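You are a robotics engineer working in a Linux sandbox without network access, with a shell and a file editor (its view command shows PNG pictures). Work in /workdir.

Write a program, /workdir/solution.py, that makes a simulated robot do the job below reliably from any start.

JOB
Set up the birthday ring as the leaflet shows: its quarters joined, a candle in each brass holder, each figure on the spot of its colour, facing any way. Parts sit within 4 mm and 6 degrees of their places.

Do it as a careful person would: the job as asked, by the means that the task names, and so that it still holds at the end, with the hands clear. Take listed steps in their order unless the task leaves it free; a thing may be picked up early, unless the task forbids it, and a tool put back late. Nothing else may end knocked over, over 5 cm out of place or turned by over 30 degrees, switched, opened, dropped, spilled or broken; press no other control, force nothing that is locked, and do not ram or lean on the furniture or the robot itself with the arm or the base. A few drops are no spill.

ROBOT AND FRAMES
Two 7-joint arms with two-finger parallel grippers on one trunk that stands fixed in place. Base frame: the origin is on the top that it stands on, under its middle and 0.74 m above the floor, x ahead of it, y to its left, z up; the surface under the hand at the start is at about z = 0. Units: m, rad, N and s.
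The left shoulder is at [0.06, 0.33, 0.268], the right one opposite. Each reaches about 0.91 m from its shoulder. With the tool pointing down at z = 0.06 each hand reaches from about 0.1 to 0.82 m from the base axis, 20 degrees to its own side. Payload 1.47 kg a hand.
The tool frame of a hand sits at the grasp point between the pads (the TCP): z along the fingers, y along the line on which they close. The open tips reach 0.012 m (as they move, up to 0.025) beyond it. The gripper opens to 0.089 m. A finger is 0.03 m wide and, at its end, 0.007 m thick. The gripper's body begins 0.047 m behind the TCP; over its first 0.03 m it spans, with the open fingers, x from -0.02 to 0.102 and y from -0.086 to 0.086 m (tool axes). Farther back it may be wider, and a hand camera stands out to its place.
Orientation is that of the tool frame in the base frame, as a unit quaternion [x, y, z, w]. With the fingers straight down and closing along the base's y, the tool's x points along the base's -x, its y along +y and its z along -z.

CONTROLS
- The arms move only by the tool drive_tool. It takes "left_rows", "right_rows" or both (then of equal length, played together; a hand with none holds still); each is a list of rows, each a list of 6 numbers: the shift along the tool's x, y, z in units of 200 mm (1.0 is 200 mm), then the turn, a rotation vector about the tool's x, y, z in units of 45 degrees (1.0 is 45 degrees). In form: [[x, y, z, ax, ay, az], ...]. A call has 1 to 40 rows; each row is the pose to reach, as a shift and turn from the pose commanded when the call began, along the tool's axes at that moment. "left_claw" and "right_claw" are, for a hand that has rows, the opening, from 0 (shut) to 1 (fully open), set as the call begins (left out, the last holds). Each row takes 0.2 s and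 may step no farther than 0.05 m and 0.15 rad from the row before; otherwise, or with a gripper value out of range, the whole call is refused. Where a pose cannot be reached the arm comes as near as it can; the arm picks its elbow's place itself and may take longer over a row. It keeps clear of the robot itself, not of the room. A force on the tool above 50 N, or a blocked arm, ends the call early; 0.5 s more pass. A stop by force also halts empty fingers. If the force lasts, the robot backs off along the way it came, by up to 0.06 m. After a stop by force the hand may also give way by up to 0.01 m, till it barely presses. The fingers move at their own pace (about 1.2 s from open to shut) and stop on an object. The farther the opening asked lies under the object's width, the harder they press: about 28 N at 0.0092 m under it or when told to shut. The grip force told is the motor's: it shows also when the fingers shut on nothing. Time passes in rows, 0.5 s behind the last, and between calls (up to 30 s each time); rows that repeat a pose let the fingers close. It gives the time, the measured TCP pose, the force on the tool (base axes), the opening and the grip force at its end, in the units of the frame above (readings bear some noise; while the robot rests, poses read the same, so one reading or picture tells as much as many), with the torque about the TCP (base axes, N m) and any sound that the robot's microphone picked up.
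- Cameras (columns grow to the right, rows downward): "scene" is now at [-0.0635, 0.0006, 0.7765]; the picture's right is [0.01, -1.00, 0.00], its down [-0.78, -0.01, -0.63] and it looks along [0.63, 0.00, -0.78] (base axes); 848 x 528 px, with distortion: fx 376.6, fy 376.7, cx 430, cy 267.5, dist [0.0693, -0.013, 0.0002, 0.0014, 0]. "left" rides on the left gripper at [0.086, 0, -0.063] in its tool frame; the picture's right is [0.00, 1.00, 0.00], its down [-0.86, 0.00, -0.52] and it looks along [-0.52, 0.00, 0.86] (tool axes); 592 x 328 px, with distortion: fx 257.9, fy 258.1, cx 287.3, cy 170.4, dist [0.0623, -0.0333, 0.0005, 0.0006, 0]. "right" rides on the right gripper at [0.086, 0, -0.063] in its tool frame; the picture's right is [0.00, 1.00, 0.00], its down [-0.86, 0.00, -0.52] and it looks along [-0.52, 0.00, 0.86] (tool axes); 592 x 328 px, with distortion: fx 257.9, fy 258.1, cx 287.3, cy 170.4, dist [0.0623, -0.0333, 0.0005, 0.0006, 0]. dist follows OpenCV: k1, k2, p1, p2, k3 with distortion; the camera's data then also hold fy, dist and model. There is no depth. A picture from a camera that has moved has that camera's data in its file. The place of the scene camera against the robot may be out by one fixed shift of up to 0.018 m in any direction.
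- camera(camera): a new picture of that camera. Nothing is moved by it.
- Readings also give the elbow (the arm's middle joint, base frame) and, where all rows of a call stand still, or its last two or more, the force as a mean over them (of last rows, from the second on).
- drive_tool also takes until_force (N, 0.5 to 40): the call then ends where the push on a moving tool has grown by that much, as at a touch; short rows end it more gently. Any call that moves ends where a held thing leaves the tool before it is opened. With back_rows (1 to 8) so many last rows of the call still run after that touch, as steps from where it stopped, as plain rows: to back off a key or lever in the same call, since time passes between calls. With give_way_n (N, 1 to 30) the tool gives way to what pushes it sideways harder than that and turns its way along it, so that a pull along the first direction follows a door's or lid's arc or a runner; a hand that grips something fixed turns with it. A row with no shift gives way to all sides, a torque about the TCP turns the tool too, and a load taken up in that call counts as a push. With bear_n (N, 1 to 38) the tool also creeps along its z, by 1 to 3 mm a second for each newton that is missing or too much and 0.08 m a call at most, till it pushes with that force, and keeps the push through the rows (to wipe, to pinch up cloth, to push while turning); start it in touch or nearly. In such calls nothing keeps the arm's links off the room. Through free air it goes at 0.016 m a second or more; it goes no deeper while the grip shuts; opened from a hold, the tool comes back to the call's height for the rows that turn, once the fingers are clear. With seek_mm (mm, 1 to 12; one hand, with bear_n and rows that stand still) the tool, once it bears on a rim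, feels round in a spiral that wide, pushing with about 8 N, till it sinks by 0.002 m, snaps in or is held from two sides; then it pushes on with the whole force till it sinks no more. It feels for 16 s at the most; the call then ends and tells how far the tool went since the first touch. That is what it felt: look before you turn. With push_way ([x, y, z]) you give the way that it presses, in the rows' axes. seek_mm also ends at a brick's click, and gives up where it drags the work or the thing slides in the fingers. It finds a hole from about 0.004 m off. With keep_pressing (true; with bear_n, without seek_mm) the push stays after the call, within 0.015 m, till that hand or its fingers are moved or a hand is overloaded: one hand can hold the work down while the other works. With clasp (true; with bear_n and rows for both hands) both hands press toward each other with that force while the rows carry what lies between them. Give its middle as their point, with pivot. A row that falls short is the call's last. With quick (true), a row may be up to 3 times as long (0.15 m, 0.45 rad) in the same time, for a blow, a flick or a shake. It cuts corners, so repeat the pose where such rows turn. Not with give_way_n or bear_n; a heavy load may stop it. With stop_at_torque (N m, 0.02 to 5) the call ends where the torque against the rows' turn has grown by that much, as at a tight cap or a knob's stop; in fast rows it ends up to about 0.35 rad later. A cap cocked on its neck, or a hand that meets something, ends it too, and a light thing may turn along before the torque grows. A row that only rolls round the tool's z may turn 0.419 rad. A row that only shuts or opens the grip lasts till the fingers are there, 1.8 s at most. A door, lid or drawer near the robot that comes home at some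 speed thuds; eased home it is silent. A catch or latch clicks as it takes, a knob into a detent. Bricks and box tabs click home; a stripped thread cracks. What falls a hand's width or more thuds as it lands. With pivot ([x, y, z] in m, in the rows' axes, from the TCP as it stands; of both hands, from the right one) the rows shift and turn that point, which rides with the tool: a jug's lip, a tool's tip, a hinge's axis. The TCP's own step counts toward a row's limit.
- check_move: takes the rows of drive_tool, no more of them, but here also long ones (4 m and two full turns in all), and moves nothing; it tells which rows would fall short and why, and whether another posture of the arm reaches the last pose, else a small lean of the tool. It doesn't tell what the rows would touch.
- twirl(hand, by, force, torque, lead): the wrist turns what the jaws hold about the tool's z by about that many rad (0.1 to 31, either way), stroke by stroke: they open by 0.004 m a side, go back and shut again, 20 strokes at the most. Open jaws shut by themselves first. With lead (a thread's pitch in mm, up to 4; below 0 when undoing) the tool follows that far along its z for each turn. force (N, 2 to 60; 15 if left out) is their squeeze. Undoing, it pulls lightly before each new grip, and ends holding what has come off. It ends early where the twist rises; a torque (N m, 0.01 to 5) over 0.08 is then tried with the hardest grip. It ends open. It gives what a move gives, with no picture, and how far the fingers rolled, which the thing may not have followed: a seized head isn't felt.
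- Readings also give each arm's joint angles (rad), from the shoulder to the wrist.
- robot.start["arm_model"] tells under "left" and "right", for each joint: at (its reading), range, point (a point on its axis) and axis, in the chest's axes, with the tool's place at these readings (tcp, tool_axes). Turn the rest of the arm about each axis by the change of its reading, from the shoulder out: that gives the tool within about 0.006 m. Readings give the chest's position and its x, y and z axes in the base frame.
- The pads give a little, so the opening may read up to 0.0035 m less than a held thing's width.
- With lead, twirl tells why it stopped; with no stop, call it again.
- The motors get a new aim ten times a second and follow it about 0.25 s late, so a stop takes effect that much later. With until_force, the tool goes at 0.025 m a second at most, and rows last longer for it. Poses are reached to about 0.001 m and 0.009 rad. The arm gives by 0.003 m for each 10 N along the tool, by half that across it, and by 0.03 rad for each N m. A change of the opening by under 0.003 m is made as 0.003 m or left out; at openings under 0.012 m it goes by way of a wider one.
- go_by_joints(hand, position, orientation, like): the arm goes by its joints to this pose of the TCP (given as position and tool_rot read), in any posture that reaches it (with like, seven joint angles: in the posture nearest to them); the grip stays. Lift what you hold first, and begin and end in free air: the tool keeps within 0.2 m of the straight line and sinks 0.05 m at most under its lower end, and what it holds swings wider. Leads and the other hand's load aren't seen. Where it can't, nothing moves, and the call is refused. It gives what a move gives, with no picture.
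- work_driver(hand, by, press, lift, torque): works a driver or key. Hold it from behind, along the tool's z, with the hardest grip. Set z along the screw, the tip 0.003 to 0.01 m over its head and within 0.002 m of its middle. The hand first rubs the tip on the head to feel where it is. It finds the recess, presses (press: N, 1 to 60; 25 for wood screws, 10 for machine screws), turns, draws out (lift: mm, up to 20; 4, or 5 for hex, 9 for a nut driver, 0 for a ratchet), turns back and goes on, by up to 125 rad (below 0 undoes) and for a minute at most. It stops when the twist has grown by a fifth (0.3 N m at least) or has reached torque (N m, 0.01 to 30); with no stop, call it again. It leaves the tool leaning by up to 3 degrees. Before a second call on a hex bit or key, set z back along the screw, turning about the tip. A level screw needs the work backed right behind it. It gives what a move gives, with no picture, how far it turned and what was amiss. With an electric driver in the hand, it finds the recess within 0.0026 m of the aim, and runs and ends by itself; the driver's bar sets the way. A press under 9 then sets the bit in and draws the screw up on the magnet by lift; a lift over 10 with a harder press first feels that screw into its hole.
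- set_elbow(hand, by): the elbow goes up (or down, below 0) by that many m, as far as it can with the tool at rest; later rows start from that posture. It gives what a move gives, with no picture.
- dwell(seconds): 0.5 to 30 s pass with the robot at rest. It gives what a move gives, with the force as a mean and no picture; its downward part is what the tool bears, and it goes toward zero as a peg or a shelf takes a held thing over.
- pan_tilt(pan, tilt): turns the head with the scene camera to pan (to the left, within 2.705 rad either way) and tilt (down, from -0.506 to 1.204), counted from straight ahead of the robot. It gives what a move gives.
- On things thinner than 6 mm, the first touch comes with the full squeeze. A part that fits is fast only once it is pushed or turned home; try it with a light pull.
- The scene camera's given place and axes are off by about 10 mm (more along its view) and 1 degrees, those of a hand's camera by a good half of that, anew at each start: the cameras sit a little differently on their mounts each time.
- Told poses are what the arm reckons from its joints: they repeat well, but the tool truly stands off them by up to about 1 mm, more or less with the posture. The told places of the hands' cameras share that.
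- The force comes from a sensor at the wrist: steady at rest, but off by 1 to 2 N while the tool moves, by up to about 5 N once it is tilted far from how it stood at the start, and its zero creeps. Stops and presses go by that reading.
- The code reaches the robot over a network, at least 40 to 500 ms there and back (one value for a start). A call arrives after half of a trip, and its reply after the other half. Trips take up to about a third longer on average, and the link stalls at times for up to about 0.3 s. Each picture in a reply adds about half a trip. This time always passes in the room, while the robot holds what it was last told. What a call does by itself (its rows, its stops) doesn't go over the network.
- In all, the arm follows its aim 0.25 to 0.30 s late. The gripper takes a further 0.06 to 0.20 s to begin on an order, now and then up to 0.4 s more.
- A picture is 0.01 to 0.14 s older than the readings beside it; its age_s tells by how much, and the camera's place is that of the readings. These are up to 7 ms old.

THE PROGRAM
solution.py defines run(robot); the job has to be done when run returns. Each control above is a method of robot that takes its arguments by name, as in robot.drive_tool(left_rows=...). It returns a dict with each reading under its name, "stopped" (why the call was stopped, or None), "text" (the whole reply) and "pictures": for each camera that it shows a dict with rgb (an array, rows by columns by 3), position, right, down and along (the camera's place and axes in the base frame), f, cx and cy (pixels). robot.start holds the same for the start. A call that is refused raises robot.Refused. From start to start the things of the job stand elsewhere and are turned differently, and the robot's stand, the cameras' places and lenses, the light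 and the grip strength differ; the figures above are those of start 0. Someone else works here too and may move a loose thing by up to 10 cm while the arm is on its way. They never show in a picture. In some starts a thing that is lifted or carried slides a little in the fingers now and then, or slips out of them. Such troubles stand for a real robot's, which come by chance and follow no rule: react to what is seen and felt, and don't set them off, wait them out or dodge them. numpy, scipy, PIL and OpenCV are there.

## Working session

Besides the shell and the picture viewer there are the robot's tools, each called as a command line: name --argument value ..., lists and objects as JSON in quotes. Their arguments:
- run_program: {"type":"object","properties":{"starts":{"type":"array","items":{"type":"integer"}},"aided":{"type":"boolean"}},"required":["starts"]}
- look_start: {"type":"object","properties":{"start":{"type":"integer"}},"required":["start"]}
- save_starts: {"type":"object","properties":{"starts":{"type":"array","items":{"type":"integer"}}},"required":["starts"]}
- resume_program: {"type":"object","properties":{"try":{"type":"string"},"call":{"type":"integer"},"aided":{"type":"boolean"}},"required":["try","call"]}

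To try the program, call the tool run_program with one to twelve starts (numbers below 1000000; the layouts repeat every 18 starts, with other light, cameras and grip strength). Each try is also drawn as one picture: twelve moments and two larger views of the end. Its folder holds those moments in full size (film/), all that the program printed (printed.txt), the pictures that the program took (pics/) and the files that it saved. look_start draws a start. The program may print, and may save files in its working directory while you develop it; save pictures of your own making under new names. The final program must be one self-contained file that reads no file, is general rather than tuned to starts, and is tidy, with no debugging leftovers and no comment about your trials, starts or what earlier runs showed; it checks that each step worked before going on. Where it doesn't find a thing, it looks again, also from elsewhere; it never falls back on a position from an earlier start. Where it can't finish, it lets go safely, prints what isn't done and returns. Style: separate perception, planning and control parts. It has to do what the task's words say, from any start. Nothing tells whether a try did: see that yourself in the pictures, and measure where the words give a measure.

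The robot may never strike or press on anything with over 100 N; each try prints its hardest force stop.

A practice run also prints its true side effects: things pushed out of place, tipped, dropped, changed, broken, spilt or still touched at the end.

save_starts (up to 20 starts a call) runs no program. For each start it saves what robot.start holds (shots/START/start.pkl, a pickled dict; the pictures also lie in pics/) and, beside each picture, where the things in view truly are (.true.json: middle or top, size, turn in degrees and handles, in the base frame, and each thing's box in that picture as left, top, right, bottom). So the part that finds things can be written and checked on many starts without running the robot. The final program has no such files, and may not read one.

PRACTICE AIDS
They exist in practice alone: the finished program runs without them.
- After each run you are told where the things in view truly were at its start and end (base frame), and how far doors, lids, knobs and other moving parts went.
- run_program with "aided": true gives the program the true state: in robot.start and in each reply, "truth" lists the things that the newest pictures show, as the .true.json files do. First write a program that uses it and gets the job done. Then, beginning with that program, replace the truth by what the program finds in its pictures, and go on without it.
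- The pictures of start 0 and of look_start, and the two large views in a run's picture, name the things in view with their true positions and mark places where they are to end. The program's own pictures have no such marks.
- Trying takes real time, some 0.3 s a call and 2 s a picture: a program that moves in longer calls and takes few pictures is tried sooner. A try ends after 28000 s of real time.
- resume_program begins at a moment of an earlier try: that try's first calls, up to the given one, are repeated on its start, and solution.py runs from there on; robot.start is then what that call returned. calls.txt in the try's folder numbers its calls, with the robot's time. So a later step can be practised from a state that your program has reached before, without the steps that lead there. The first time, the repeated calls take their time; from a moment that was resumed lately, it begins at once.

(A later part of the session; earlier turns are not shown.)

```bash
cd /workdir && cat src/n_job.py src/i_plan.py
```

```text
# =============================================================================
# The job
# =============================================================================

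STEPS = (("blue",), ("red", "green"), ("yellow",), ("holder",), ("star", "boat", "tree", "lighthouse"),
         ("house", "four", "heart", "fish"), ("candle",))
# How far a part may be off its seat, sideways, upwards and by its turn: to count as
# sitting in it at all, and to be left as it is.
SEATED = (6 * MM, 5 * MM, 12 * DEG)
NEAT = {"quarter": (2 * MM, 3.5 * MM, 1.2 * DEG), "peg": (4 * MM, 3.5 * MM, 6 * DEG)}
MOST_TRIES, MOST_INSPECTIONS = 12, 12


class Job:
    """Works through the leaflet's steps, always from what the cameras last showed."""

    def __init__(self, robot):
        self.scene = Scene()
        self.pilot = Pilot(robot, self.scene)
        self.lookout = Lookout(self.pilot, self.scene)
        self.planner = Planner(self.scene, self.pilot.arms)
        self.handler = Handler(self.pilot, self.planner, self.scene)
        self.tries = dict.fromkeys(self.scene.parts, 0)
        self.redone = dict.fromkeys(self.scene.parts, 0)
        self.missing, self.inspections = set(), 0

    def build(self):
        self.lookout.first_survey()
        self.take_stock()
        while self.inspections < MOST_INSPECTIONS:
            move = self.choose_move()
            if not move:
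                self.inspect()
                move = self.choose_move()
                if not move:
                    break
            settled = [part for part in self.scene.parts if part.placed and part is not move.part]
            self.attempt(move)
            self.take_stock([move.part] if move.part.kind in QUARTERS else [])
            if not all(part.placed for part in settled):
                self.inspect()

    def inspect(self):
        """Looks at the whole ring and takes stock of it afresh."""
        self.inspections, self.missing = self.inspections + 1, set()
        self.lookout.inspect(self.planner.site)
        self.take_stock(self.scene.parts)

    def attempt(self, move):
        """Carries out a move and clears up after a mishap."""
        self.tries[move.part] += 1
        try:
            if self.handler.take(move):
                self.handler.put(move.arm, move.seat, move.release)
        except Mishap as mishap:
            print(f"Trouble: {mishap}.")
            self.planner.failed_picks.append(move.pick.way[0])
            point = move.arm.aim[:3, 3] * (1, 1, 0)
            self.free_hand(move.arm)
            if not set(self.scene.lost()) - self.missing:
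                self.lookout.search_near(point)

    def free_hand(self, arm):
        try:
            if arm.load:
                self.handler.set_down(arm)
        except Mishap as mishap:
            print(f"Trouble: {mishap}.")

    def find_lost(self):
        """Searches for lost things: where they were last seen, then everywhere."""
        for wide in (False, True, False, True):
            lost = [thing for thing in self.scene.lost() if thing not in self.missing]
            if lost and wide:
                self.lookout.search_everywhere()
            for thing in [] if wide else lost:
                if thing.T is None and thing.last_seen is not None:
                    self.lookout.search_near(thing.last_seen * (1, 1, 0))
        self.missing = set(self.scene.lost())

    def take_stock(self, doubted=()):
        """Works out which parts are in their places; the doubted ones have to sit neatly."""
        self.find_lost()
        scene, planner = self.scene, self.planner
        for part in scene.parts:
            part.placed = False
        blue = scene.of_kind("blue")[0]
        if planner.site is None or (blue.T is not None and not planner.adopt_site(blue)):
            planner.choose_site()
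        for part in (part for step in STEPS for part in scene.parts if part.kind in step and part.T is not None):
            seats = seats_for(scene, part, planner.site)
            misfits = [np.abs(seat.misfit(part)) for seat in seats]
            part.placed = any((misfit < SEATED).all() for misfit in misfits)
            if part.placed and part in doubted and self.redone[part] < 2 and not scene.riders(part):
                neat = NEAT["quarter" if part.kind in QUARTERS else "peg"]
                part.placed = part is blue or any((misfit < neat).all() for misfit in misfits)
                self.redone[part] += not part.placed
            if not part.placed:
                scene.settle(part)
            elif part.kind == "holder":
                # Brass is hard to tell from wax and yellow wood, so the hole tells a holder's pose best.
                part.T = seats[np.argmin([misfit[0] for misfit in misfits])].T

    def choose_move(self):
        """The next move: lying parts are stood up while there is room, then come the leaflet's steps."""
        open_parts = [part for part in self.scene.parts
                      if part.T is not None and not part.placed and self.tries[part] < MOST_TRIES]
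        if not any(part.placed for part in self.scene.parts):
            lying = [part for part in open_parts if not part.upright]
            move = self.cheapest(lying, self.planner.set_aside)
            if move:
                return move
        for step in STEPS:
            move = self.cheapest([part for part in open_parts if part.kind in step], self.planner.next_move)
            if move:
                return move
        return None

    def cheapest(self, parts, plan):
        """The cheapest of the parts' moves or, if something is in its way, the move that clears that."""
        moves = []
        for move in filter(None, map(plan, parts)):
            moves.append(move)
            if move.cost < 3:
                break
        for move in sorted(moves, key=lambda move: move.cost):
            keep_off = []
            while move and move.blockers and len(keep_off) < 4:
                blocker = move.blockers[0]
                keep_off.append(move.low_points)
                move = self.tries[blocker] < MOST_TRIES and self.planner.set_aside(blocker, np.concatenate(keep_off))
            if move and not move.blockers:
                return move
        return None

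    def finish(self):
        """Frees the hands, takes them clear and tells what isn't done."""
        for arm in self.pilot.arms if self.scene.things() else ():
            self.free_hand(arm)
            try:
                self.pilot.park(arm)
            except Mishap as mishap:
                print(f"Trouble: {mishap}.")
        undone = [part.kind + (" quarter" if part.kind in QUARTERS else "")
                  for part in self.scene.parts if not part.placed]
        print("Not in place: " + ", ".join(undone) + "." if undone else "The birthday ring is set up.")


def run(robot):
    job = Job(robot)
    try:
        job.build()
    except (Mishap, robot.Refused) as reason:
        print(f"Cannot go on: {reason}.")
    job.finish()


# =============================================================================
# Planning: where the parts go and how they get there
# =============================================================================

REGRASP_COST, FAILURE_COST = 1.5, 1.5


@dataclass(eq=False)
class Seat:
    """A place for a part: its pose, in its hosts' frames if it has any, and how deep it sinks in."""
    fits: list
    depth: float = 0
    final: bool = False
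    cost: float = 0

    @property
    def hosts(self):
        return [host for host, _ in self.fits if host]

    @property
    def T(self):
        poses = [host.T @ local if host else local for host, local in self.fits]
        if len(poses) == 1:
            return pose(poses[0][:3, 3], rot_z(yaw_of(poses[0]))) if self.final else poses[0]
        own, wanted = self._joints(poses)
        axes = rot_z(np.arctan2(*np.subtract(*wanted)[1::-1]) - np.arctan2(*np.subtract(*own)[1::-1]))
        return pose(wanted.mean(0) - axes @ own.mean(0), axes)

    def _joints(self, poses):
        """A quarter's joints with its hosts: in its own frame, and where the hosts want them."""
        own = np.array([polar(RING_MIDDLE, -yaw_of(local) / 2) for _, local in self.fits])
        return own, np.array([apply(T, joint) for T, joint in zip(poses, own)])

    def misfit(self, part):
        """How far a part is off this seat: sideways, upwards and by its turn."""
        own, wanted = np.zeros((1, 3)), self.T[None, :3, 3]
        turn = tilt_of(part.T)
        if part.kind in QUARTERS:
            if self.hosts:
                own, wanted = self._joints([host.T @ local for host, local in self.fits])
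            turn = max(turn, abs(wrap(yaw_of(part.T) - yaw_of(self.T))))
        off = apply(part.T, own) - wanted
        return np.linalg.norm(off[:, :2], axis=1).max(), off[:, 2].max(), turn


def seats_for(scene, part, site):
    """The places in the ring that are ready to take a part."""
    placed = [other for other in scene.parts if other.placed and other is not part]
    if part.kind in QUARTERS:
        turns = [(host, wrap(QUARTERS[part.kind][0] - QUARTERS[host.kind][0]))
                 for host in placed if host.kind in QUARTERS]
        fits = [(host, pose(axes=rot_z(turn))) for host, turn in turns if abs(turn) < 2]
        if fits:
            return [Seat(fits, RING_HEIGHT, True)]
        return [Seat([(None, site)], 0, True)] if part.kind == "blue" else []
    if part.kind == "candle":
        seats = [Seat([(host, pose(HOLES["holder"][0]))], HOLDER_HEIGHT - CANDLE_SEAT, True)
                 for host in placed if host.kind == "holder"]
    else:
        seats = [Seat([(host, pose(hole))], PEG_LENGTH, True) for host in placed if host.kind in QUARTERS
                 for hole, spot in zip(HOLES[host.kind], (*QUARTERS[host.kind][1:], None))
                 if spot == FIGURES.get(part.kind)]
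    return [seat for seat in seats if not any(
        other.kind == part.kind and np.linalg.norm(other.T[:3, 3] - seat.T[:3, 3]) < 0.02 for other in placed)]


@dataclass
class Move:
    """A planned pick and place."""
    part: Part
    arm: "Arm"
    grasp: Grasp
    pick: Access
    seat: Seat
    release: Access
    cost: float

    @property
    def blockers(self):
        return self.pick.blockers + self.release.blockers

    @property
    def low_points(self):
        """Points of the part and of the hand where they pass so low that other parts could be in the way."""
        probes = np.concatenate([self.grasp.hand.probes, apply(inverse(self.grasp.T), self.part.shape.probes)])
        points = np.concatenate([apply(T, probes) for T in self.pick.way + self.release.way])
        return points[points[:, 2] < 0.115]


class Planner:
    """Chooses the ring's site and, for each part, the arm, the grasp and the next place."""

    def __init__(self, scene, arms):
        self.scene, self.arms, self.site = scene, arms, None
        self.failed_picks = []

    def choose_site(self):
        """Sets the ring's pose: clear of the furniture, in reach of both arms, with little to move."""
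        scene = self.scene
        floor = Floor(scene, scene.parts)
        cells = np.argwhere((floor.room > RING_OUTER - 0.02) & (floor.level == 0))
        places = np.c_[(cells + 0.5) * floor.CELL + floor.corner, np.zeros(len(cells))]
        rim = np.array([polar(RING_OUTER, degrees * DEG) + 5 * MM * UP for degrees in range(0, 360, 5)])
        costs = np.zeros(len(places))
        for name, wish in (("peg board", 0.02), ("quarter board", 0.015), ("leaflet", 0.05)):
            thing = scene.furniture[name]
            if thing.T is not None:
                gaps = np.array([thing.shape.distance(apply(inverse(thing.T), rim + place), wish) for place in places])
                costs += 3 * (1 - gaps / wish) ** 2 + 30 * (gaps < 2 * MM)
        for arm in self.arms:
            reach = np.linalg.norm((places - arm.kinematics.shoulder)[:, :2], axis=1) + RING_MIDDLE
            costs += (np.maximum(reach - 0.64, 0) / 0.04) ** 2
        chosen = []
        for index in np.argsort(costs):
            if len(chosen) < 10 and all(np.linalg.norm(places[index] - places[k]) > 0.011 for k in chosen):
                chosen.append(index)
        sites = [(costs[index] + self._site_cost(shifted(spin, places[index])), shifted(spin, places[index]))
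                 for index in chosen for spin in SPINS]
        self.site = min(sites, key=lambda pair: pair[0])[1] if sites else None

    def adopt_site(self, blue):
        """Takes the blue quarter's pose as the site if it lies there or is joined; returns whether it did."""
        own = pose(blue.T[:3, 3] * (1, 1, 0), rot_z(yaw_of(blue.T)))
        shift, turn = difference(self.site, blue.T, blue.middle)
        joined = any(part.T is not None and difference(own @ pose(axes=rot_z(QUARTERS[part.kind][0])),
                                                       part.T, part.middle)[0] < 8 * MM
                     for part in self.scene.parts if part.kind in ("red", "green"))
        if joined or (shift < 6 * MM and turn < 3 * DEG):
            self.site = own
        return self.site is own

    def _site_cost(self, site):
        cost, gone, in_way = 0, [], set()
        for kind, (turn, *_) in QUARTERS.items():
            gone += self.scene.of_kind(kind)
            around, T = Surroundings(self.scene, gone), site @ pose(axes=rot_z(turn))
            grasp = min(grasps_of(kind)[0], key=lambda grasp: grasp.cost + grasp.T[2, 2])
            gaps = around.measure(shape_of(kind), T, {}, only_loose=True)
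            around.measure(hand_shape(round(grasp.opening / MM), True), T @ grasp.T, gaps)
            in_way |= {thing for thing, gap in gaps.items() if gap < 3 * MM and thing.kind not in FURNITURE}
            cost += min(3, crowding({thing: gap for thing, gap in gaps.items() if thing not in in_way}, 8 * MM)[0])
        return cost + sum(3 if thing.kind in QUARTERS else 1.5 * thing.upright for thing in in_way)

    def best_move(self, part, seats, budget=np.inf):
        """The cheapest way to take a part to one of the seats in one grasp; None if there is none."""
        around, (grasps, local) = Surroundings(self.scene, [part]), grasps_of(part.kind)
        tools, best = levelled(part) @ local, None
        if not seats:
            return None
        at_end = lean_costs(seats[0].T @ local)
        base = np.array([grasp.cost for grasp in grasps]) + lean_costs(tools)
        base[tools[:, 2, 3] + 0.023 * tools[:, 2, 2] - 0.0135 * np.abs(tools[:, 2, 0]) < 1 * MM] = np.inf
        for failed in self.failed_picks:
            base += FAILURE_COST * (np.abs((tools - failed) * (1, 1, 1, 20)).max((1, 2)) < 0.4)
        costs = np.array([base + arm_costs(arm, tools) for arm in self.arms])
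        floor, crowded = min(seat.cost for seat in seats), {}
        for flat in np.argsort(costs + at_end, axis=None):
            which, index = np.unravel_index(flat, costs.shape)
            arm, grasp, spent = self.arms[which], grasps[index], costs[which, index]
            limit = best.cost - 0.6 if best else budget
            if not spent + at_end[index] + floor < limit:
                break
            left = limit - spent
            pick = find_access(around, arm.kinematics, tools[index], grasp, part.shape, left - at_end[index] - floor)
            if not pick:
                continue
            pick.cost += hiding_cost(around, tools[index], part.middle)
            found = self.best_release(around, arm, part, grasp, seats, left - pick.cost, crowded)
            if found:
                seat, release, cost = found
                best = Move(part, arm, grasp, pick, seat, release, spent + pick.cost + cost)
        return best

    def best_release(self, around, arm, part, grasp, seats, budget=np.inf, crowded=None):
        """The cheapest seat for a held part: the seat, the way to it and their cost; or None."""
        crowded = {} if crowded is None else crowded
        spins = SPINS if part.kind not in QUARTERS and tilt_of(seats[0].T) < 0.1 else SPINS[:1]
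        tools = np.concatenate([seat.T @ spins @ grasp.T for seat in seats])
        costs = np.repeat([seat.cost for seat in seats], len(spins)) + lean_costs(tools) + arm_costs(arm, tools)
        best = None
        for index in np.argsort(costs)[:400]:
            seat = seats[index // len(spins)]
            limit = best[2] - 0.3 if best else budget
            if costs[index] >= limit:
                break
            left = limit - costs[index]
            if seat not in crowded:
                crowded[seat] = crowding(around.measure(part.shape, seat.T, {}, only_loose=True), 4 * MM)
            extra, blockers = crowded[seat]
            release = find_access(around, arm.kinematics, tools[index], grasp, part.shape, left - extra)
            if release:
                release.blockers += blockers
                extra += hiding_cost(around, tools[index], seat.T[:3, 3] + seat.depth * UP, seat.hosts)
                if release.cost + extra < left:
                    best = seat, release, costs[index] + release.cost + extra
        return best

    def resting_seats(self, part, attitude, yaws, keep_off=NOWHERE, count=16):
        """Roomy level spots for a part in an attitude, clear of the given points and of the ring's site."""
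        poses, room = Floor(self.scene, [part], keep_off).spots(part.shape, attitude, yaws)
        middles = poses[:, :3, :3] @ part.shape.middle + poses[:, :3, 3]
        standing = tilt_of(pose(axes=attitude)) < 0.1
        wish = 0.025 if part.kind in QUARTERS else 0.05 if standing else 0.07
        costs = 2 * np.maximum(0, 1 - room / wish) ** 2 + np.where(room < 8 * MM, np.inf, 0)
        costs += np.linalg.norm(middles - part.middle, axis=1) + np.maximum(0.38 - middles[:, 0], 0) * 25
        left_reach, right_reach = (np.linalg.norm((middles - arm.kinematics.shoulder)[:, :2], axis=1)
                                   for arm in self.arms)
        costs += (np.maximum(np.minimum(left_reach, right_reach) - 0.62, 0) / 0.06) ** 2
        if standing:
            outline = part.shape.probes[::1 + len(part.shape.probes) // 60]
            points = outline @ poses[:, :3, :3].transpose(0, 2, 1) + poses[:, None, :3, 3] - self.site[:3, 3]
            costs += 4 * (np.linalg.norm(points[..., :2], axis=2).min(1) < RING_OUTER + 0.02)
            costs += 3 * (part.kind == "candle")
        chosen = []
        for index in np.argsort(costs)[:3000]:
            apart = np.linalg.norm(middles[chosen] - middles[index], axis=1) > 0.05
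            if np.isfinite(costs[index]) and len(chosen) < count and (
                    apart | (np.abs(poses[chosen, :3, :3] - poses[index, :3, :3]).max((1, 2)) > 0.3)).all():
                chosen.append(index)
        return [Seat([(None, poses[index])], cost=costs[index]) for index in chosen]

    def standing_seats(self, part, keep_off=NOWHERE, count=16):
        """Free places where a part can stand; a candle is safest in a hole of the peg board."""
        if part.kind in QUARTERS:
            yaws = yaw_of(part.T) + np.arange(12) * 30 * DEG
            return self.resting_seats(part, np.eye(3), yaws, keep_off, 2 * count)
        seats, board = self.resting_seats(part, np.eye(3), [0], keep_off, count), self.scene.furniture["peg board"]
        if part.kind == "candle" and board.T is not None:
            taken = np.concatenate([keep_off, *(apply(other.T, other.shape.probes) for other in self.scene.parts
                                                if other.T is not None and other is not part)])
            for hole in HOLES["peg board"]:
                room = np.linalg.norm((taken - apply(board.T, hole))[:, :2], axis=1).min(initial=1)
                if room > 0.025:
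                    seats.append(Seat([(board, pose(hole))], PEG_LENGTH, cost=0.05 / room))
        return sorted(seats, key=lambda seat: seat.cost)

    def set_aside(self, part, keep_off=NOWHERE):
        """The next move on a part's way to stand upright at a free place, or None."""
        best = self.best_move(part, self.standing_seats(part, keep_off), np.inf if part.upright else 12)
        if part.upright or part.kind in QUARTERS or (best and best.cost < 8):
            return best
        attitude = lying_attitude(part.kind, levelled(part))
        stops = [seat for yaw in np.arange(8) * 45 * DEG for seat in self.resting_seats(part, attitude, [yaw], count=4)]
        return self.by_way_of(part, stops, lambda: self.standing_seats(part, keep_off), best) or best

    def by_way_of(self, part, stops, goals, rival):
        """A move to that stop from which a part gets to its goals best; None if the rival move is better."""
        origin, scored = part.T, []
        for stop in stops:
            part.T = stop.T
            after = self.best_move(part, goals(), min([14] + [other.cost + 0.5 for other in scored]))
            part.T = origin
            if after:
                scored.append(Seat(stop.fits, stop.depth, cost=after.cost + stop.cost / 3))
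        return self.best_move(part, scored, rival.cost - REGRASP_COST if rival else np.inf)

    def way_into(self, arm, tool):
        """A free way for an arm and its load into a tool pose, or None."""
        access = find_access(Surroundings(self.scene, [arm.load]), arm.kinematics, tool, arm.grasp, arm.load.shape)
        return access.way if access and not access.blockers else None

    def plan_rest(self, arm):
        """A free spot for what an arm holds, standing or else lying, and the way to it; or None."""
        part = arm.load
        part.T = arm.aim @ inverse(arm.grasp.T)
        around, choices = Surroundings(self.scene, [part]), [self.standing_seats(part, count=30)]
        if part.kind not in QUARTERS:
            yaws = np.arange(8) * 45 * DEG
            choices.append(self.resting_seats(part, lying_attitude(part.kind, part.T), yaws, count=30))
        for seats in filter(None, choices):
            found = self.best_release(around, arm, part, arm.grasp, seats, BLOCKER_COST + 2)
            if found and not found[1].blockers:
                return found[:2]
        return None

    def next_move(self, part):
        """The next move on a part's way into the ring: there at once, or first upright or to a better place."""
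        seats = seats_for(self.scene, part, self.site)
        if not seats:
            return None
        if not part.upright:
            return self.set_aside(part) or self.best_move(part, seats)
        direct = self.best_move(part, seats)
        if direct and (part.kind not in QUARTERS or direct.cost < 5):
            return direct
        stops = self.standing_seats(part, apply(part.T, part.shape.probes), 6)
        return self.by_way_of(part, stops, lambda: seats, direct) or direct


def lying_attitude(kind, T):
    """How a part lies on a level place, with that side up which is the upper one in a pose."""
    if kind in FIGURES:
        return rot_x(np.copysign(95 * DEG, T[2, 1]))
    return rot_y(-(77 if kind == "holder" else 90) * DEG) @ rot_z(-np.arctan2(T[2, 1], T[2, 0]))


def arm_costs(arm, tools):
    """Small costs for rolling the wrist far and for changing arms; infinite where it can't reach."""
    away = tools[:, :3, 3] - arm.kinematics.shoulder
    wrist = np.linalg.norm(away - 0.25 * tools[:, :3, 2], axis=1)
    azimuth = np.arctan2(tools[:, 0, 1], -tools[:, 1, 1])
    roll = np.abs(wrap(azimuth - np.arctan2(away[:, 1], away[:, 0])))
    return np.where(wrist < 0.73, 0.12 * roll + 0.4 * arm.parked + np.maximum(wrist - 0.66, 0) * 15, np.inf)


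def hiding_cost(around, tool, point, hosts=()):
    """A cost if a part other than the hosts would stand between a point and the camera of a hand above a pose."""
    sight = np.linspace(point, apply(shifted(tool, 0.03 * UP), CAMERA_PLACE), 30)[3:]
    return 0.7 * any(part.kind not in QUARTERS and part not in hosts
                     and part.shape.distance(apply(inverse(part.T), sight)) < 4 * MM for part in around.parts)
```

```bash
cd /workdir && cat src/h_space.py src/g_grasp.py
```

```text
# =============================================================================
# Planning: free space
# =============================================================================

LEAST_GAP = 1.5 * MM
FOREARM_ROOM, ELBOW_ROOM = 0.068, 0.013
BLOCKER_COST = 8


class Surroundings:
    """Distances from a moving shape to the things of a scene."""

    def __init__(self, scene, without=()):
        self.table = scene.furniture["table"]
        things = scene.things(without)
        self.fixed = [(thing, inverse(thing.T)) for thing in things if thing.kind in FURNITURE]
        self.parts = [thing for thing in things if thing.kind not in FURNITURE]
        self.points = [apply(part.T, part.shape.probes) for part in self.parts]
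        self.middles = np.array([part.middle for part in self.parts]).reshape(-1, 3)
        self.radii = np.array([part.shape.radius for part in self.parts])

    def measure(self, shape, T, gaps, far=0.02, only_loose=False):
        """Lowers each thing's entry in gaps to its distance from the shape."""
        local, found = inverse(T), {}
        near = shape.solid_distances(apply(local, self.middles)).min(1) < self.radii + far
        for index in np.flatnonzero(near):
            if not (only_loose and self.parts[index].placed):
                found[self.parts[index]] = shape.distance(apply(local, self.points[index]), far)
        if not only_loose:
            points = apply(T, shape.probes)
            found[self.table] = points[:, 2].min()
            for thing, own in self.fixed:
                found[thing] = thing.shape.distance(apply(own, points), far)
        for thing, gap in found.items():
            gaps[thing] = min(gap, gaps.get(thing, far))
        return gaps

    def measure_arm(self, kinematics, joints, gaps):
        """Lowers the furniture's entries in gaps to their distances from an arm's links."""
        upper_arm, forearm = kinematics.links(joints)
        for thing, own in self.fixed:
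            gap = thing.shape.box_distance(apply(own, forearm)) - FOREARM_ROOM
            if thing.kind == "leaflet":
                edges = apply(inverse(upper_arm) @ thing.T, thing.shape.probes)
                gap = min(gap, upper_arm_shape().distance(edges) - kinematics.margin)
            gaps[thing] = min(gap, gaps.get(thing, gap))
        return gaps

    def elbow_room(self, kinematics, joints):
        """How far an arm's links are from the furniture; far below nil if the joints are strained."""
        if joints is None or not kinematics.at_ease(joints, 0.2):
            return -1
        return min(self.measure_arm(kinematics, joints, {}).values())

    def posture(self, kinematics, T):
        """The joints for a pose, with the elbow swung aside if the furniture is near; None if there are none."""
        plain = kinematics.posture(T)
        if plain is None or self.elbow_room(kinematics, plain) >= ELBOW_ROOM:
            return plain
        rolled = [kinematics.rolled(T, plain, plain[2] + roll) for roll in (0, -0.3, 0.3, -0.6, 0.6, -0.9, 0.9)]
        return max(rolled, key=lambda joints: min(self.elbow_room(kinematics, joints), ELBOW_ROOM) // MM)


def crowding(gaps, wish):
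    """The cost of coming nearer to things than wished, and the loose parts that would be hit."""
    cost, blockers = 0, []
    for thing, gap in gaps.items():
        if gap >= LEAST_GAP:
            cost += (0.3 if thing.kind == "table" else 2) * max(0, 1 - gap / wish) ** 2
        elif thing.kind in FURNITURE or thing.placed:
            return np.inf, []
        else:
            cost += BLOCKER_COST * (1.5 if thing.kind == "candle" else 1)
            blockers.append(thing)
    return cost, blockers


def elbow_cost(room):
    """The cost of bringing an arm's links near the furniture; it is steep, as their shape is only roughly known."""
    return 7 * max(0, 1 - room / ELBOW_ROOM) ** 2 if room > LEAST_GAP else np.inf


@dataclass
class Access:
    """Tool poses from where a part is taken or released out into the open, and the arm's joints there."""
    way: list
    posture: np.ndarray
    cost: float
    blockers: list


def find_access(around, kinematics, tool, grasp, shape, budget=np.inf):
    """The cheapest way into a tool pose and out again, with the part or without; None if too dear."""
    def measure(T, gaps, lifted):
        around.measure(grasp.hand, T, gaps)
        if lifted:
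            near = around.measure(shape, T @ inverse(grasp.T), {})
            gaps.update({thing: min(gap + 3 * MM, gaps.get(thing, 1)) for thing, gap in near.items()})
        return crowding(gaps, 8 * MM)[0] < budget

    first, gaps = [shifted(tool, rise * UP) for rise in (0, 0.012, 0.024)], {}
    if not measure(tool, gaps, False):
        return None
    joints = around.posture(kinematics, tool)
    if joints is None:
        return None
    room = around.elbow_room(kinematics, joints)
    if not (elbow_cost(room) < budget and measure(first[1], gaps, False) and measure(first[2], gaps, True)):
        return None
    home = polar(-0.3, kinematics.heading(tool[:3, 3]))
    best = None
    for extra, direction in ((0, UP), (0.1, unit(UP - tool[:3, 2])), (0.2, unit(UP + home)), (0.2, -tool[:3, 2])):
        if best and best.cost <= crowding(gaps, 8 * MM)[0] + elbow_cost(room) + extra:
            break
        way, along = first + [shifted(first[-1], direction * 0.018 * k) for k in (1, 2, 3, 4)], dict(gaps)
        top = kinematics.solve(way[-1], joints)
        extra += elbow_cost(min(room, around.elbow_room(kinematics, top)))
        if extra < budget and all(measure(T, along, True) for T in way[3:]):
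            cost, blockers = crowding(along, 8 * MM)
            if cost + extra < (best.cost if best else budget):
                best = Access(way, top, cost + extra, blockers)
    return best


def find_route(around, kinematics, start, end, carried):
    """Postures that lead from one to another clear of the scene, with the joints moving evenly; or None.

    carried lists the shapes that move along, each with its pose in the tool frame.
    """
    def measure(joints, gaps):
        tool = kinematics.forward(joints)[0]
        for shape, local in carried:
            around.measure(shape, tool @ local, gaps)
        return around.measure_arm(kinematics, joints, gaps)

    def raised(joints, height):
        """The posture with the arm tipped back at the shoulder till the tool is about so high."""
        tool = kinematics.forward(joints)[0][:3, 3]
        return joints - np.eye(7)[1] * max(0, height - tool[2]) / np.linalg.norm(tool - kinematics.shoulder)

    def cost_of(corners):
        gaps = {}
        for first, last in zip([start] + corners, corners):
            for joints in kinematics.between(first, last, 0.025):
                measure(joints, gaps)
            cost, blockers = crowding(gaps, 18 * MM)
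            if blockers or cost >= best[0]:
                return np.inf
        return cost

    hub = (start[0] + end[0]) / 2, 0.15, 0, 1.75, 0, 1.25
    detours = [[]] + [[raised(start, height), raised(end, height)] for height in (0.16, 0.2, 0.25, 0.3)]
    for height in (0.2, 0, 0.3):
        turning = [np.r_[hub, joints[6]] for joints in (start, end)]
        detours.append([raised(start, height), *turning, raised(end, height)])
    best = np.inf, None
    for index, corners in enumerate(detours):
        if best[0] <= 0.15 * (index + 1):
            break
        best = min(best, (cost_of(corners + [end]) + 0.15 * index, corners + [end]), key=lambda pair: pair[0])
    return best[1]


def find_viewpoints(around, kinematics, view, point, count):
    """Tool poses from which a camera, of which a view is given, sees a point from several sides."""
    heading, found = kinematics.heading(point), []
    for roll in np.arange(-140, 141, 20) * DEG:
        for height, back in ((0.15, 0), (0.19, 0), (0.16, 0.05), (0.2, 0.09), (0.2, -0.07), (0.26, 0.15)):
            T = pose(np.r_[point[:2], height] - polar(back, heading), tool_axes(heading + roll))
            joints = around.posture(kinematics, T) if view.would_frame(T, point) else None
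            if (elbow_cost(around.elbow_room(kinematics, joints)) < 1
                    and min(around.measure(hand_shape(89), T, {}).values()) > 0.015):
                found.append(T)
                break
    picks = np.unique((np.arange(count) + 0.5) * len(found) // count) if found else []
    return [found[int(index)] for index in picks]


class Floor:
    """A map of the level places on the table and on the quarters' board, and of the room round them."""
    CELL = 4 * MM

    def __init__(self, scene, without=(), keep_off=NOWHERE):
        self.corner = WORK_AREA[0, :2] - 0.02
        size = np.int32((WORK_AREA[1, :2] + 0.02 - self.corner) / self.CELL)
        self.level = np.full(size, -1, np.float32)
        levels = {"table": 0, "quarter board": BOARD_HEIGHT}
        for thing in sorted([scene.furniture["table"], *scene.things(without)],
                            key=lambda thing: levels.get(thing.kind, 1)):
            for corners in thing.shape.solid_corners:
                cells = (apply(thing.T, corners)[:, 1::-1] - self.corner[::-1]) / self.CELL
                cv2.fillConvexPoly(self.level, cv2.convexHull(np.int32(cells)), levels.get(thing.kind, -1))
        self.level[self.cells(keep_off)] = self.level[[0, -1]] = self.level[:, [0, -1]] = -1
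        self.room = sum(ndimage.distance_transform_edt(self.level == np.float32(level))
                        for level in levels.values()) * self.CELL

    def cells(self, points):
        index = np.clip(np.int32((points[..., :2] - self.corner) / self.CELL), 0, np.array(self.level.shape) - 1)
        return index[..., 0], index[..., 1]

    def spots(self, shape, attitude, yaws):
        """Resting poses of a shape all over the level places, and the room round each."""
        places = np.argwhere(self.room[::5, ::5] > 0.02) * 5 * self.CELL + self.corner
        turns = np.array([rot_z(yaw) @ attitude for yaw in yaws])
        outline = shape.probes[::1 + len(shape.probes) // 60] - shape.middle
        room = self.room[self.cells(places[:, None, None] + (outline @ turns.transpose(0, 2, 1))[..., :2])]
        poses = np.tile(np.eye(4), (len(places), len(turns), 1, 1))
        poses[..., :3, :3] = turns
        poses[..., :2, 3] = places[:, None] - (turns @ shape.middle)[:, :2]
        poses[..., 2, 3] = self.level[self.cells(places)][:, None] - (shape.corners @ attitude[2]).min()
        return poses.reshape(-1, 4, 4), room.min(2).ravel()


# =============================================================================
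# Planning: grasps
# =============================================================================

FINGER_PLAY = 5 * MM


@dataclass(eq=False)
class Grasp:
    """The tool's pose in a part's frame, the width between the pads and how poor a hold it is."""
    T: np.ndarray
    width: float
    cost: float = 0

    @property
    def opening(self):
        return self.width + 2 * FINGER_PLAY

    @property
    def hand(self):
        return hand_shape(round(self.opening / MM))


def pinches_of(kind):
    """Ways to pinch a part: the point, the line of closing, the greatest width and a cost."""
    x, y, _ = np.eye(3)
    if kind in QUARTERS:
        return [(polar(RING_MIDDLE, degrees * DEG) + 10 * MM * UP, polar(1, degrees * DEG), 0.053,
                 abs(degrees) / 15) for degrees in (0, -10, 10, -20, 20, -30, 30)]
    if kind == "holder":
        return [(22.5 * MM * UP, y, 0.023, 0)]
    if kind == "candle":
        return [(height * MM * UP, y, 0.014, cost) for height, cost in ((55, 0), (72, 0.5), (38, 0.5))]
    corners = shape_of(kind).corners
    widest = corners[np.abs(corners[:, 0]) > np.abs(corners[:, 0]).max() - 0.7 * MM, 2].mean()
    return [(44 * MM * UP, y, FIGURE_THICKNESS + 2 * MM, 0), (max(widest, 27 * MM) * UP, x, 0.05, 1.5)]


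@lru_cache(maxsize=None)
def grasps_of(kind):
    """All grasps of a kind of part, and their poses as one array."""
    shape, grasps = shape_of(kind), []
    pitches = range(-40, 41, 10) if kind in QUARTERS else range(-150, 151, 10)
    depths = ({6: 0, 3.5: 0.6, -1.5: 2} if kind in QUARTERS else {6: 0, 3.5: 0.6} if kind == "holder"
              else {13: 0, 7: 0.3, 3.5: 0.8})
    for (point, line, most, cost), pitch, depth, aside in itertools.product(
            pinches_of(kind), pitches, depths, (0, -10, 10)):
        ahead = rotation(line * pitch * DEG) @ -UP
        axes = np.c_[np.cross(line, ahead), line, ahead]
        local = (shape.edge_points - point) @ axes + np.array([aside, 0, -depth]) * MM
        between = local[(np.abs(local[:, 0]) < PAD_HALF_WIDTH) & (np.abs(local[:, 2] + 0.0195) < 0.0195), 1]
        if len(between) == 0 or np.ptp(between) > most or (aside and kind in QUARTERS):
            continue
        width, middle = np.ptp(between), (between.min() + between.max()) / 2
        origin = point + axes @ (-aside * MM, middle, depth * MM - fingertip_reach(width))
        for flip in (0, np.pi) if shape.sidedness else (0,):
            grasp = Grasp(pose(origin, axes @ rot_z(flip)), width, cost + depths[depth] + 0.06 * abs(aside))
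            if grasp.hand.distance(apply(inverse(grasp.T), shape.probes)) > 2 * MM:
                grasps += [Grasp(pose(axes=rot_z(spin * DEG)) @ grasp.T, width, grasp.cost)
                           for spin in range(0, 1 if shape.sidedness else 360, 15)]
    return grasps, np.array([grasp.T for grasp in grasps])


def levelled(part):
    """The part's pose, spun about its axis so that the pads of a lying part are equally high."""
    if part.upright:
        return part.T
    spin = np.arctan2(part.T[2, 1], part.T[2, 0])
    if part.shape.sidedness:
        spin = wrap(2 * spin + np.pi) / 2
        spin *= abs(spin) < 10 * DEG
    return part.T @ pose(axes=rot_z(spin))


def lean_costs(tools):
    """What it costs to hold the tool in each of these poses; infinite where it leans too far."""
    lean = np.arccos(np.clip(-tools[:, 2, 2], -1, 1)) / (30 * DEG)
    return np.where((lean < 2.2) & (np.abs(tools[:, 2, 1]) < 0.35), 0.4 * lean + 0.4 * lean ** 2, np.inf)
```

```bash
cd /workdir && cat src/k_arm.py src/l_look.py
```

```text
# =============================================================================
# Control: the arms
# =============================================================================

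PARKING = {"left": pose((0.44, 0.40, 0.32), tool_axes(0)), "right": pose((0.50, -0.42, 0.30), tool_axes(0))}
# The force that counts as a touch, that with which pegs are pressed, and how far the arm sags by each newton.
TOUCH, PRESS, SAG = 4.0, 5.0, 0.5 * MM


class Mishap(Exception):
    """Something is not as it was expected, so the scene has to be looked at and planned anew."""


class Arm:
    """Moves one hand to poses in the base frame and takes its pictures."""

    def __init__(self, robot, side):
        self.robot, self.side, self.reading = robot, side, robot.start
        self.kinematics = Kinematics(robot.start["arm_model"][side], robot.start["chest position"])
        self.camera = Camera()
        self.told_aim = self.told
        self.parked = False
        self.view = None
        self.load = self.grasp = None

    def read(self, name):
        return np.array(self.reading[f"{self.side}_{name}"])

    @property
    def told(self):
        return pose(self.read("position"), Rotation.from_quat(self.read("tool_rot")).as_matrix())

    @property
    def T(self):
        return shifted(self.told, self.camera.offset)

    @property
    def aim(self):
        return shifted(self.told_aim, self.camera.offset)

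    @property
    def joints(self):
        return self.read("joint angles")

    @property
    def gap(self):
        return float(self.read("finger_gap"))

    def drive(self, poses, gap=None, **options):
        """Plays poses as rows of one call; returns whether the hand got to the last."""
        steps = [inverse(self.aim) @ T for T in poses]
        options[f"{self.side}_rows"] = [
            [*(step[:3, 3] / 0.2).tolist(), *(rotation_vector(step[:3, :3]) / (45 * DEG)).tolist()]
            for step in steps]
        if gap is not None:
            options[f"{self.side}_claw"] = float(np.clip(gap / MAX_GAP, 0, 1))
        return self._note(self.robot.drive_tool(**options), poses[-1])

    def _note(self, reading, goal):
        """Takes in the reply to a move; returns whether the hand got to the goal."""
        self.reading, self.parked = reading, False
        text = self.reading["text"]
        arrived = not (self.reading["stopped"] or "out of reach" in text or "leant on" in text)
        self.kinematics.margin += 1 * MM * ("upper arm leant on" in text)
        self.told_aim = shifted(goal, -self.camera.offset)
        if not arrived or np.linalg.norm((self.told_aim - self.told)[:3, 3]) > 2.5 * MM:
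            self.told_aim = self.told
        if self.load and self.gap < self.grasp.width - 6 * MM:
            load, self.load = self.load, None
            load.T = self.T @ inverse(self.grasp.T)
            load.forget()
            raise Mishap(f"the {load.kind} slipped out of the fingers")
        return arrived

    def go(self, corners, step=0.04, **options):
        """Goes through poses on straight lines; returns whether the hand got to the last."""
        poses = [T for start, end in zip([self.aim, *corners], corners) for T in line(start, end, step)]
        return all(self.drive(poses[start:start + 20], **options) for start in range(0, len(poses), 20))

    def sweep(self, postures, end):
        """Goes by the joints through postures, the last of which is that of a pose; returns whether it got there."""
        steps = [joints for start, corner in zip([self.joints, *postures], postures)
                 if corner is postures[-1] or np.abs(corner - start).max() > 0.01
                 for joints in self.kinematics.between(start, corner, 0.5)]
        goals = [self.kinematics.forward(joints)[0] for joints in steps[:-1]] + [end]
        return all(self._step(joints, goal) for joints, goal in zip(steps, goals))

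    def _step(self, joints, goal):
        try:
            reading = self.robot.go_by_joints(
                hand=self.side, position=(goal[:3, 3] - self.camera.offset).tolist(), like=joints.tolist(),
                orientation=Rotation.from_matrix(goal[:3, :3]).as_quat().tolist())
        except self.robot.Refused:
            return self.go([goal], 0.08, until_force=10)
        return self._note(reading, goal)

    def feel(self, corners, step=0.04, force=TOUCH):
        """Goes slowly through poses and stops at a touch; returns whether there was none."""
        return self.go(corners, step=step, until_force=force)

    def press(self, rows, **options):
        """Lets the hand sink till it bears on something, and eases off there."""
        down = -UP @ self.aim[:3, :3]
        self.drive([self.aim] * rows, bear_n=PRESS, push_way=down.tolist(), **options)
        self.told_aim = self.told
        if not self.reading["stopped"]:
            self.told_aim = shifted(self.told, -PRESS * SAG * UP)

    def set_gap(self, gap):
        self.drive([self.aim], gap)

    def look(self):
        picture = self.robot.camera(camera=self.side)["pictures"][self.side]
        self.view = View(picture, self.camera, self.told, self.gap)
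        if self.load:
            self.load.T = self.view.tool @ inverse(self.grasp.T)
        return self.view


class Pilot:
    """Takes the hands through the free space of the scene, one at a time."""

    def __init__(self, robot, scene):
        self.scene = scene
        self.arms = self.left, self.right = Arm(robot, "left"), Arm(robot, "right")

    def travel(self, arm, end, gap=None, posture=None):
        """Parks the other hand and brings this one to a pose and an opening."""
        for other in self.arms:
            if other is not arm:
                self.park(other)
        self._travel(arm, end, gap, posture)

    def park(self, arm):
        if not arm.parked:
            self._travel(arm, PARKING[arm.side])
            arm.parked = True

    def _travel(self, arm, end, gap=None, posture=None):
        around = Surroundings(self.scene, [arm.load])
        posture = around.posture(arm.kinematics, end) if posture is None else posture
        for attempt in range(0 if posture is None else 4):
            if attempt:
                self._draw_back(arm, gap)
            carried = [(hand_shape(round(arm.gap / MM)), np.eye(4))]
            if arm.load:
                carried.append((arm.load.shape, inverse(arm.grasp.T)))
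            route = find_route(around, arm.kinematics, arm.joints, posture, carried)
            if route:
                if not arm.sweep(route, end):
                    raise Mishap(f"the {arm.side} hand was stopped on its way")
                if gap and abs(gap - arm.gap) > 2 * MM:
                    arm.set_gap(gap)
                return
        raise Mishap(f"there is no free way for the {arm.side} hand")

    @staticmethod
    def _draw_back(arm, gap):
        """Frees a hand that is hemmed in: up a little, towards the shoulder, and with the fingers nearer."""
        if arm.aim[2, 3] < 0.25:
            arm.feel([shifted(arm.aim, polar(-0.015, arm.kinematics.heading(arm.aim[:3, 3])) + 0.03 * UP)])
        if gap and gap < arm.gap:
            arm.set_gap(gap)


# =============================================================================
# Control: looking
# =============================================================================

# Poses that scan the work area, as x, y, z and the camera's azimuth in degrees.
SCAN = {"right": ((0.58, -0.10, 0.19, 90), (0.66, -0.05, 0.19, 0), (0.68, -0.27, 0.19, 0),
                  (0.56, -0.33, 0.19, -90), (0.50, -0.42, 0.30, 0)),
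        "left": ((0.48, 0.17, 0.19, -90), (0.64, 0.17, 0.19, -90), (0.68, 0.10, 0.19, 0), (0.68, 0.30, 0.19, 0),
                 (0.66, 0.35, 0.20, 90), (0.50, 0.35, 0.20, 90), (0.50, 0.28, 0.19, 150))}
# Poses round the blue quarter that calibrate the right camera, as azimuth, pitch and
# roll in degrees and distance; the left hand mirrors them.
ORBIT = ((0, 0, 0, 0.11), (-60, 20, 0, 0.14), (-100, 0, 0, 0.12),
         (20, 0, 22, 0.15), (80, -15, 0, 0.15), (125, 0, 0, 0.14))
# Beyond this y the left hand is among the things on the counter. The lanes, as x and z,
# lead out between the coffee mill and the nutcracker.
TABLE_SIDE, LANES = 0.44, ((0.335, 0.43), (0.37, 0.46), (0.30, 0.49), (0.335, 0.52))
# Where the left hand rolls out of its first posture, well away from the counter.
UNWOUND = pose((0.42, 0.26, 0.32), tool_axes(0))
OVERVIEW = {"right": pose((0.56, -0.05, 0.28), tool_axes(0)), "left": pose((0.56, 0.08, 0.26), tool_axes(0))}


class Lookout:
    """Moves the hands' cameras about in order to find the things and to measure them."""

    def __init__(self, pilot, scene):
        self.pilot, self.scene = pilot, scene

    def first_survey(self):
        """Calibrates both cameras on the blue quarter and finds everything, from high above."""
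        left, right = self.pilot.arms
        self._leave_counter(left)
        views = self._views_from(left, [UNWOUND, PARKING["left"]])[1:]
        blues = []
        for arm in (right, left):
            orbit, blue = self._calibrate(arm)
            views += orbit[:2] + self._views_from(arm, self._scan(arm))
            matching = [view for view in orbit + views
                        if view.camera is arm.camera and agreement([view], shape_of("blue"), blue) > 0.3]
            blues.append(apply(calibrate(matching, shape_of("blue"), blue), shape_of("blue").middle))
        right.parked = True
        if np.linalg.norm(blues[0] - blues[1]) < 4 * MM:
            left.camera.offset = left.camera.offset + blues[0] - blues[1]
        self.scene.find_table(views)
        self.scene.find(views)

    @staticmethod
    def _leave_counter(arm):
        """Feels a hand that starts out to the left into a free lane, up it and across to the table."""
        if arm.aim[1, 3] < TABLE_SIDE:
            return
        for x, height in LANES:
            (own_x, y, z), axes = arm.aim[:3, 3], arm.aim[:3, :3]
            if not arm.feel([pose((x, y, min(z + abs(x - own_x), height)), axes)], 0.02):
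                continue
            arm.feel([pose((x, y, height), axes)])
            turn = rot_z(-arm.kinematics.heading(arm.aim[:3, 3]))
            if arm.aim[2, 3] > height - 0.08 and arm.feel([pose((x, 0.32, height), turn @ axes)]):
                return
        raise Mishap("the left hand finds no way from the counter to the table")

    def _calibrate(self, arm):
        """Returns an overview, views all round the blue quarter, and its pose."""
        shape, mirror = shape_of("blue"), 1 if arm.side == "right" else -1
        for attempt in range(4):
            views = self._views_from(arm, [shifted(OVERVIEW[arm.side], (0, 0.04 * mirror * attempt, 0))])
            search = Search(views, (0.33, -0.25, 0.02), (0.75, 0.25, 0.02))
            guesses = search.candidates(shape, "blue", [np.eye(3)], [0], (1, 1, 0, 0, 0, 1), 1 + attempt)
            if not guesses:
                continue
            point = np.clip(apply(guesses[0], shape.middle), (0.45, -0.14, 0), (0.6, 0.14, 1))
            poses = []
            for azimuth, pitch, roll, distance in ORBIT:
                axes = tool_axes(mirror * azimuth * DEG) @ rot_y(pitch * DEG) @ rot_x(mirror * roll * DEG)
                poses.append(pose(point + 5 * MM * UP - distance * axes[:, 2], axes))
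            orbit = self._views_from(arm, poses)
            blue = calibrate(orbit, shape, guesses[0])
            if sum(agreement([view], shape, blue) > 0.75 for view in orbit) >= max(4, len(orbit) - 1):
                return views + orbit, blue
            arm.camera.correction, arm.camera.offset = np.eye(4), np.zeros(3)
        raise Mishap(f"the {arm.side} camera could not be calibrated on the blue quarter")

    @staticmethod
    def _scan(arm):
        return [pose(row[:3], tool_axes(row[3] * DEG)) for row in SCAN[arm.side]]

    @staticmethod
    def _views_from(arm, poses):
        """Views from those of the poses that are in reach; they lie so high that the ways between them are free."""
        views = []
        for T in poses:
            posture = arm.kinematics.posture(T)
            if posture is not None:
                arm.sweep([posture], T)
                views.append(arm.look())
        return views

    def _visit(self, arm, poses):
        """Views from those of the poses to which there is a free way."""
        views = []
        for T in poses:
            try:
                self.pilot.travel(arm, T, MAX_GAP)
            except Mishap:
                continue
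            views.append(arm.look())
        return views

    def views_of(self, point, count):
        """Views of a point from several sides, by the arm at work if it can take them."""
        around = Surroundings(self.scene)
        options = [(arm, find_viewpoints(around, arm.kinematics, arm.view, point, count)) for arm in self.pilot.arms]
        arm, poses = min(options, key=lambda option: (
            np.linalg.norm(point - option[0].kinematics.shoulder) + 0.15 * option[0].parked - len(option[1])))
        if poses and np.linalg.norm(poses[0] - arm.aim) > np.linalg.norm(poses[-1] - arm.aim):
            poses.reverse()
        return self._visit(arm, poses)

    def search_near(self, point):
        """Looks again at all that lies round a point, and searches there for what is lost."""
        views = self.views_of(point, 4)
        self.scene.update(views, [part for part in self.scene.parts
                                  if part.T is not None and np.linalg.norm(part.middle - point) < 0.12])
        reach = np.array([0.2, 0.2, 1])
        area = np.clip([point - reach, point + reach], *WORK_AREA)
        if views and self.scene.lost():
            self.scene.find(views, area)

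    def search_everywhere(self):
        """Scans the whole work area again."""
        views = []
        for arm in sorted(self.pilot.arms, key=lambda arm: arm.parked):
            views += self._visit(arm, [OVERVIEW[arm.side], *self._scan(arm)])
        self.scene.update(views)
        self.scene.find(views)

    def inspect(self, site):
        """Measures all parts of the ring anew, each from several sides."""
        arm, views = self.pilot.right, []
        for turn in np.arange(-120, 121, 60) * DEG:
            azimuth = arm.kinematics.heading(site[:3, 3]) + turn
            views += self._visit(arm, [pose(site[:3, 3] + polar(0.03, azimuth) + 0.19 * UP, tool_axes(azimuth))])
        self.scene.update(views, [part for part in self.scene.parts
                                  if part.T is not None and np.linalg.norm(part.middle - site[:3, 3]) < 0.16])
        if views and self.scene.lost():
            self.scene.find(views)
```

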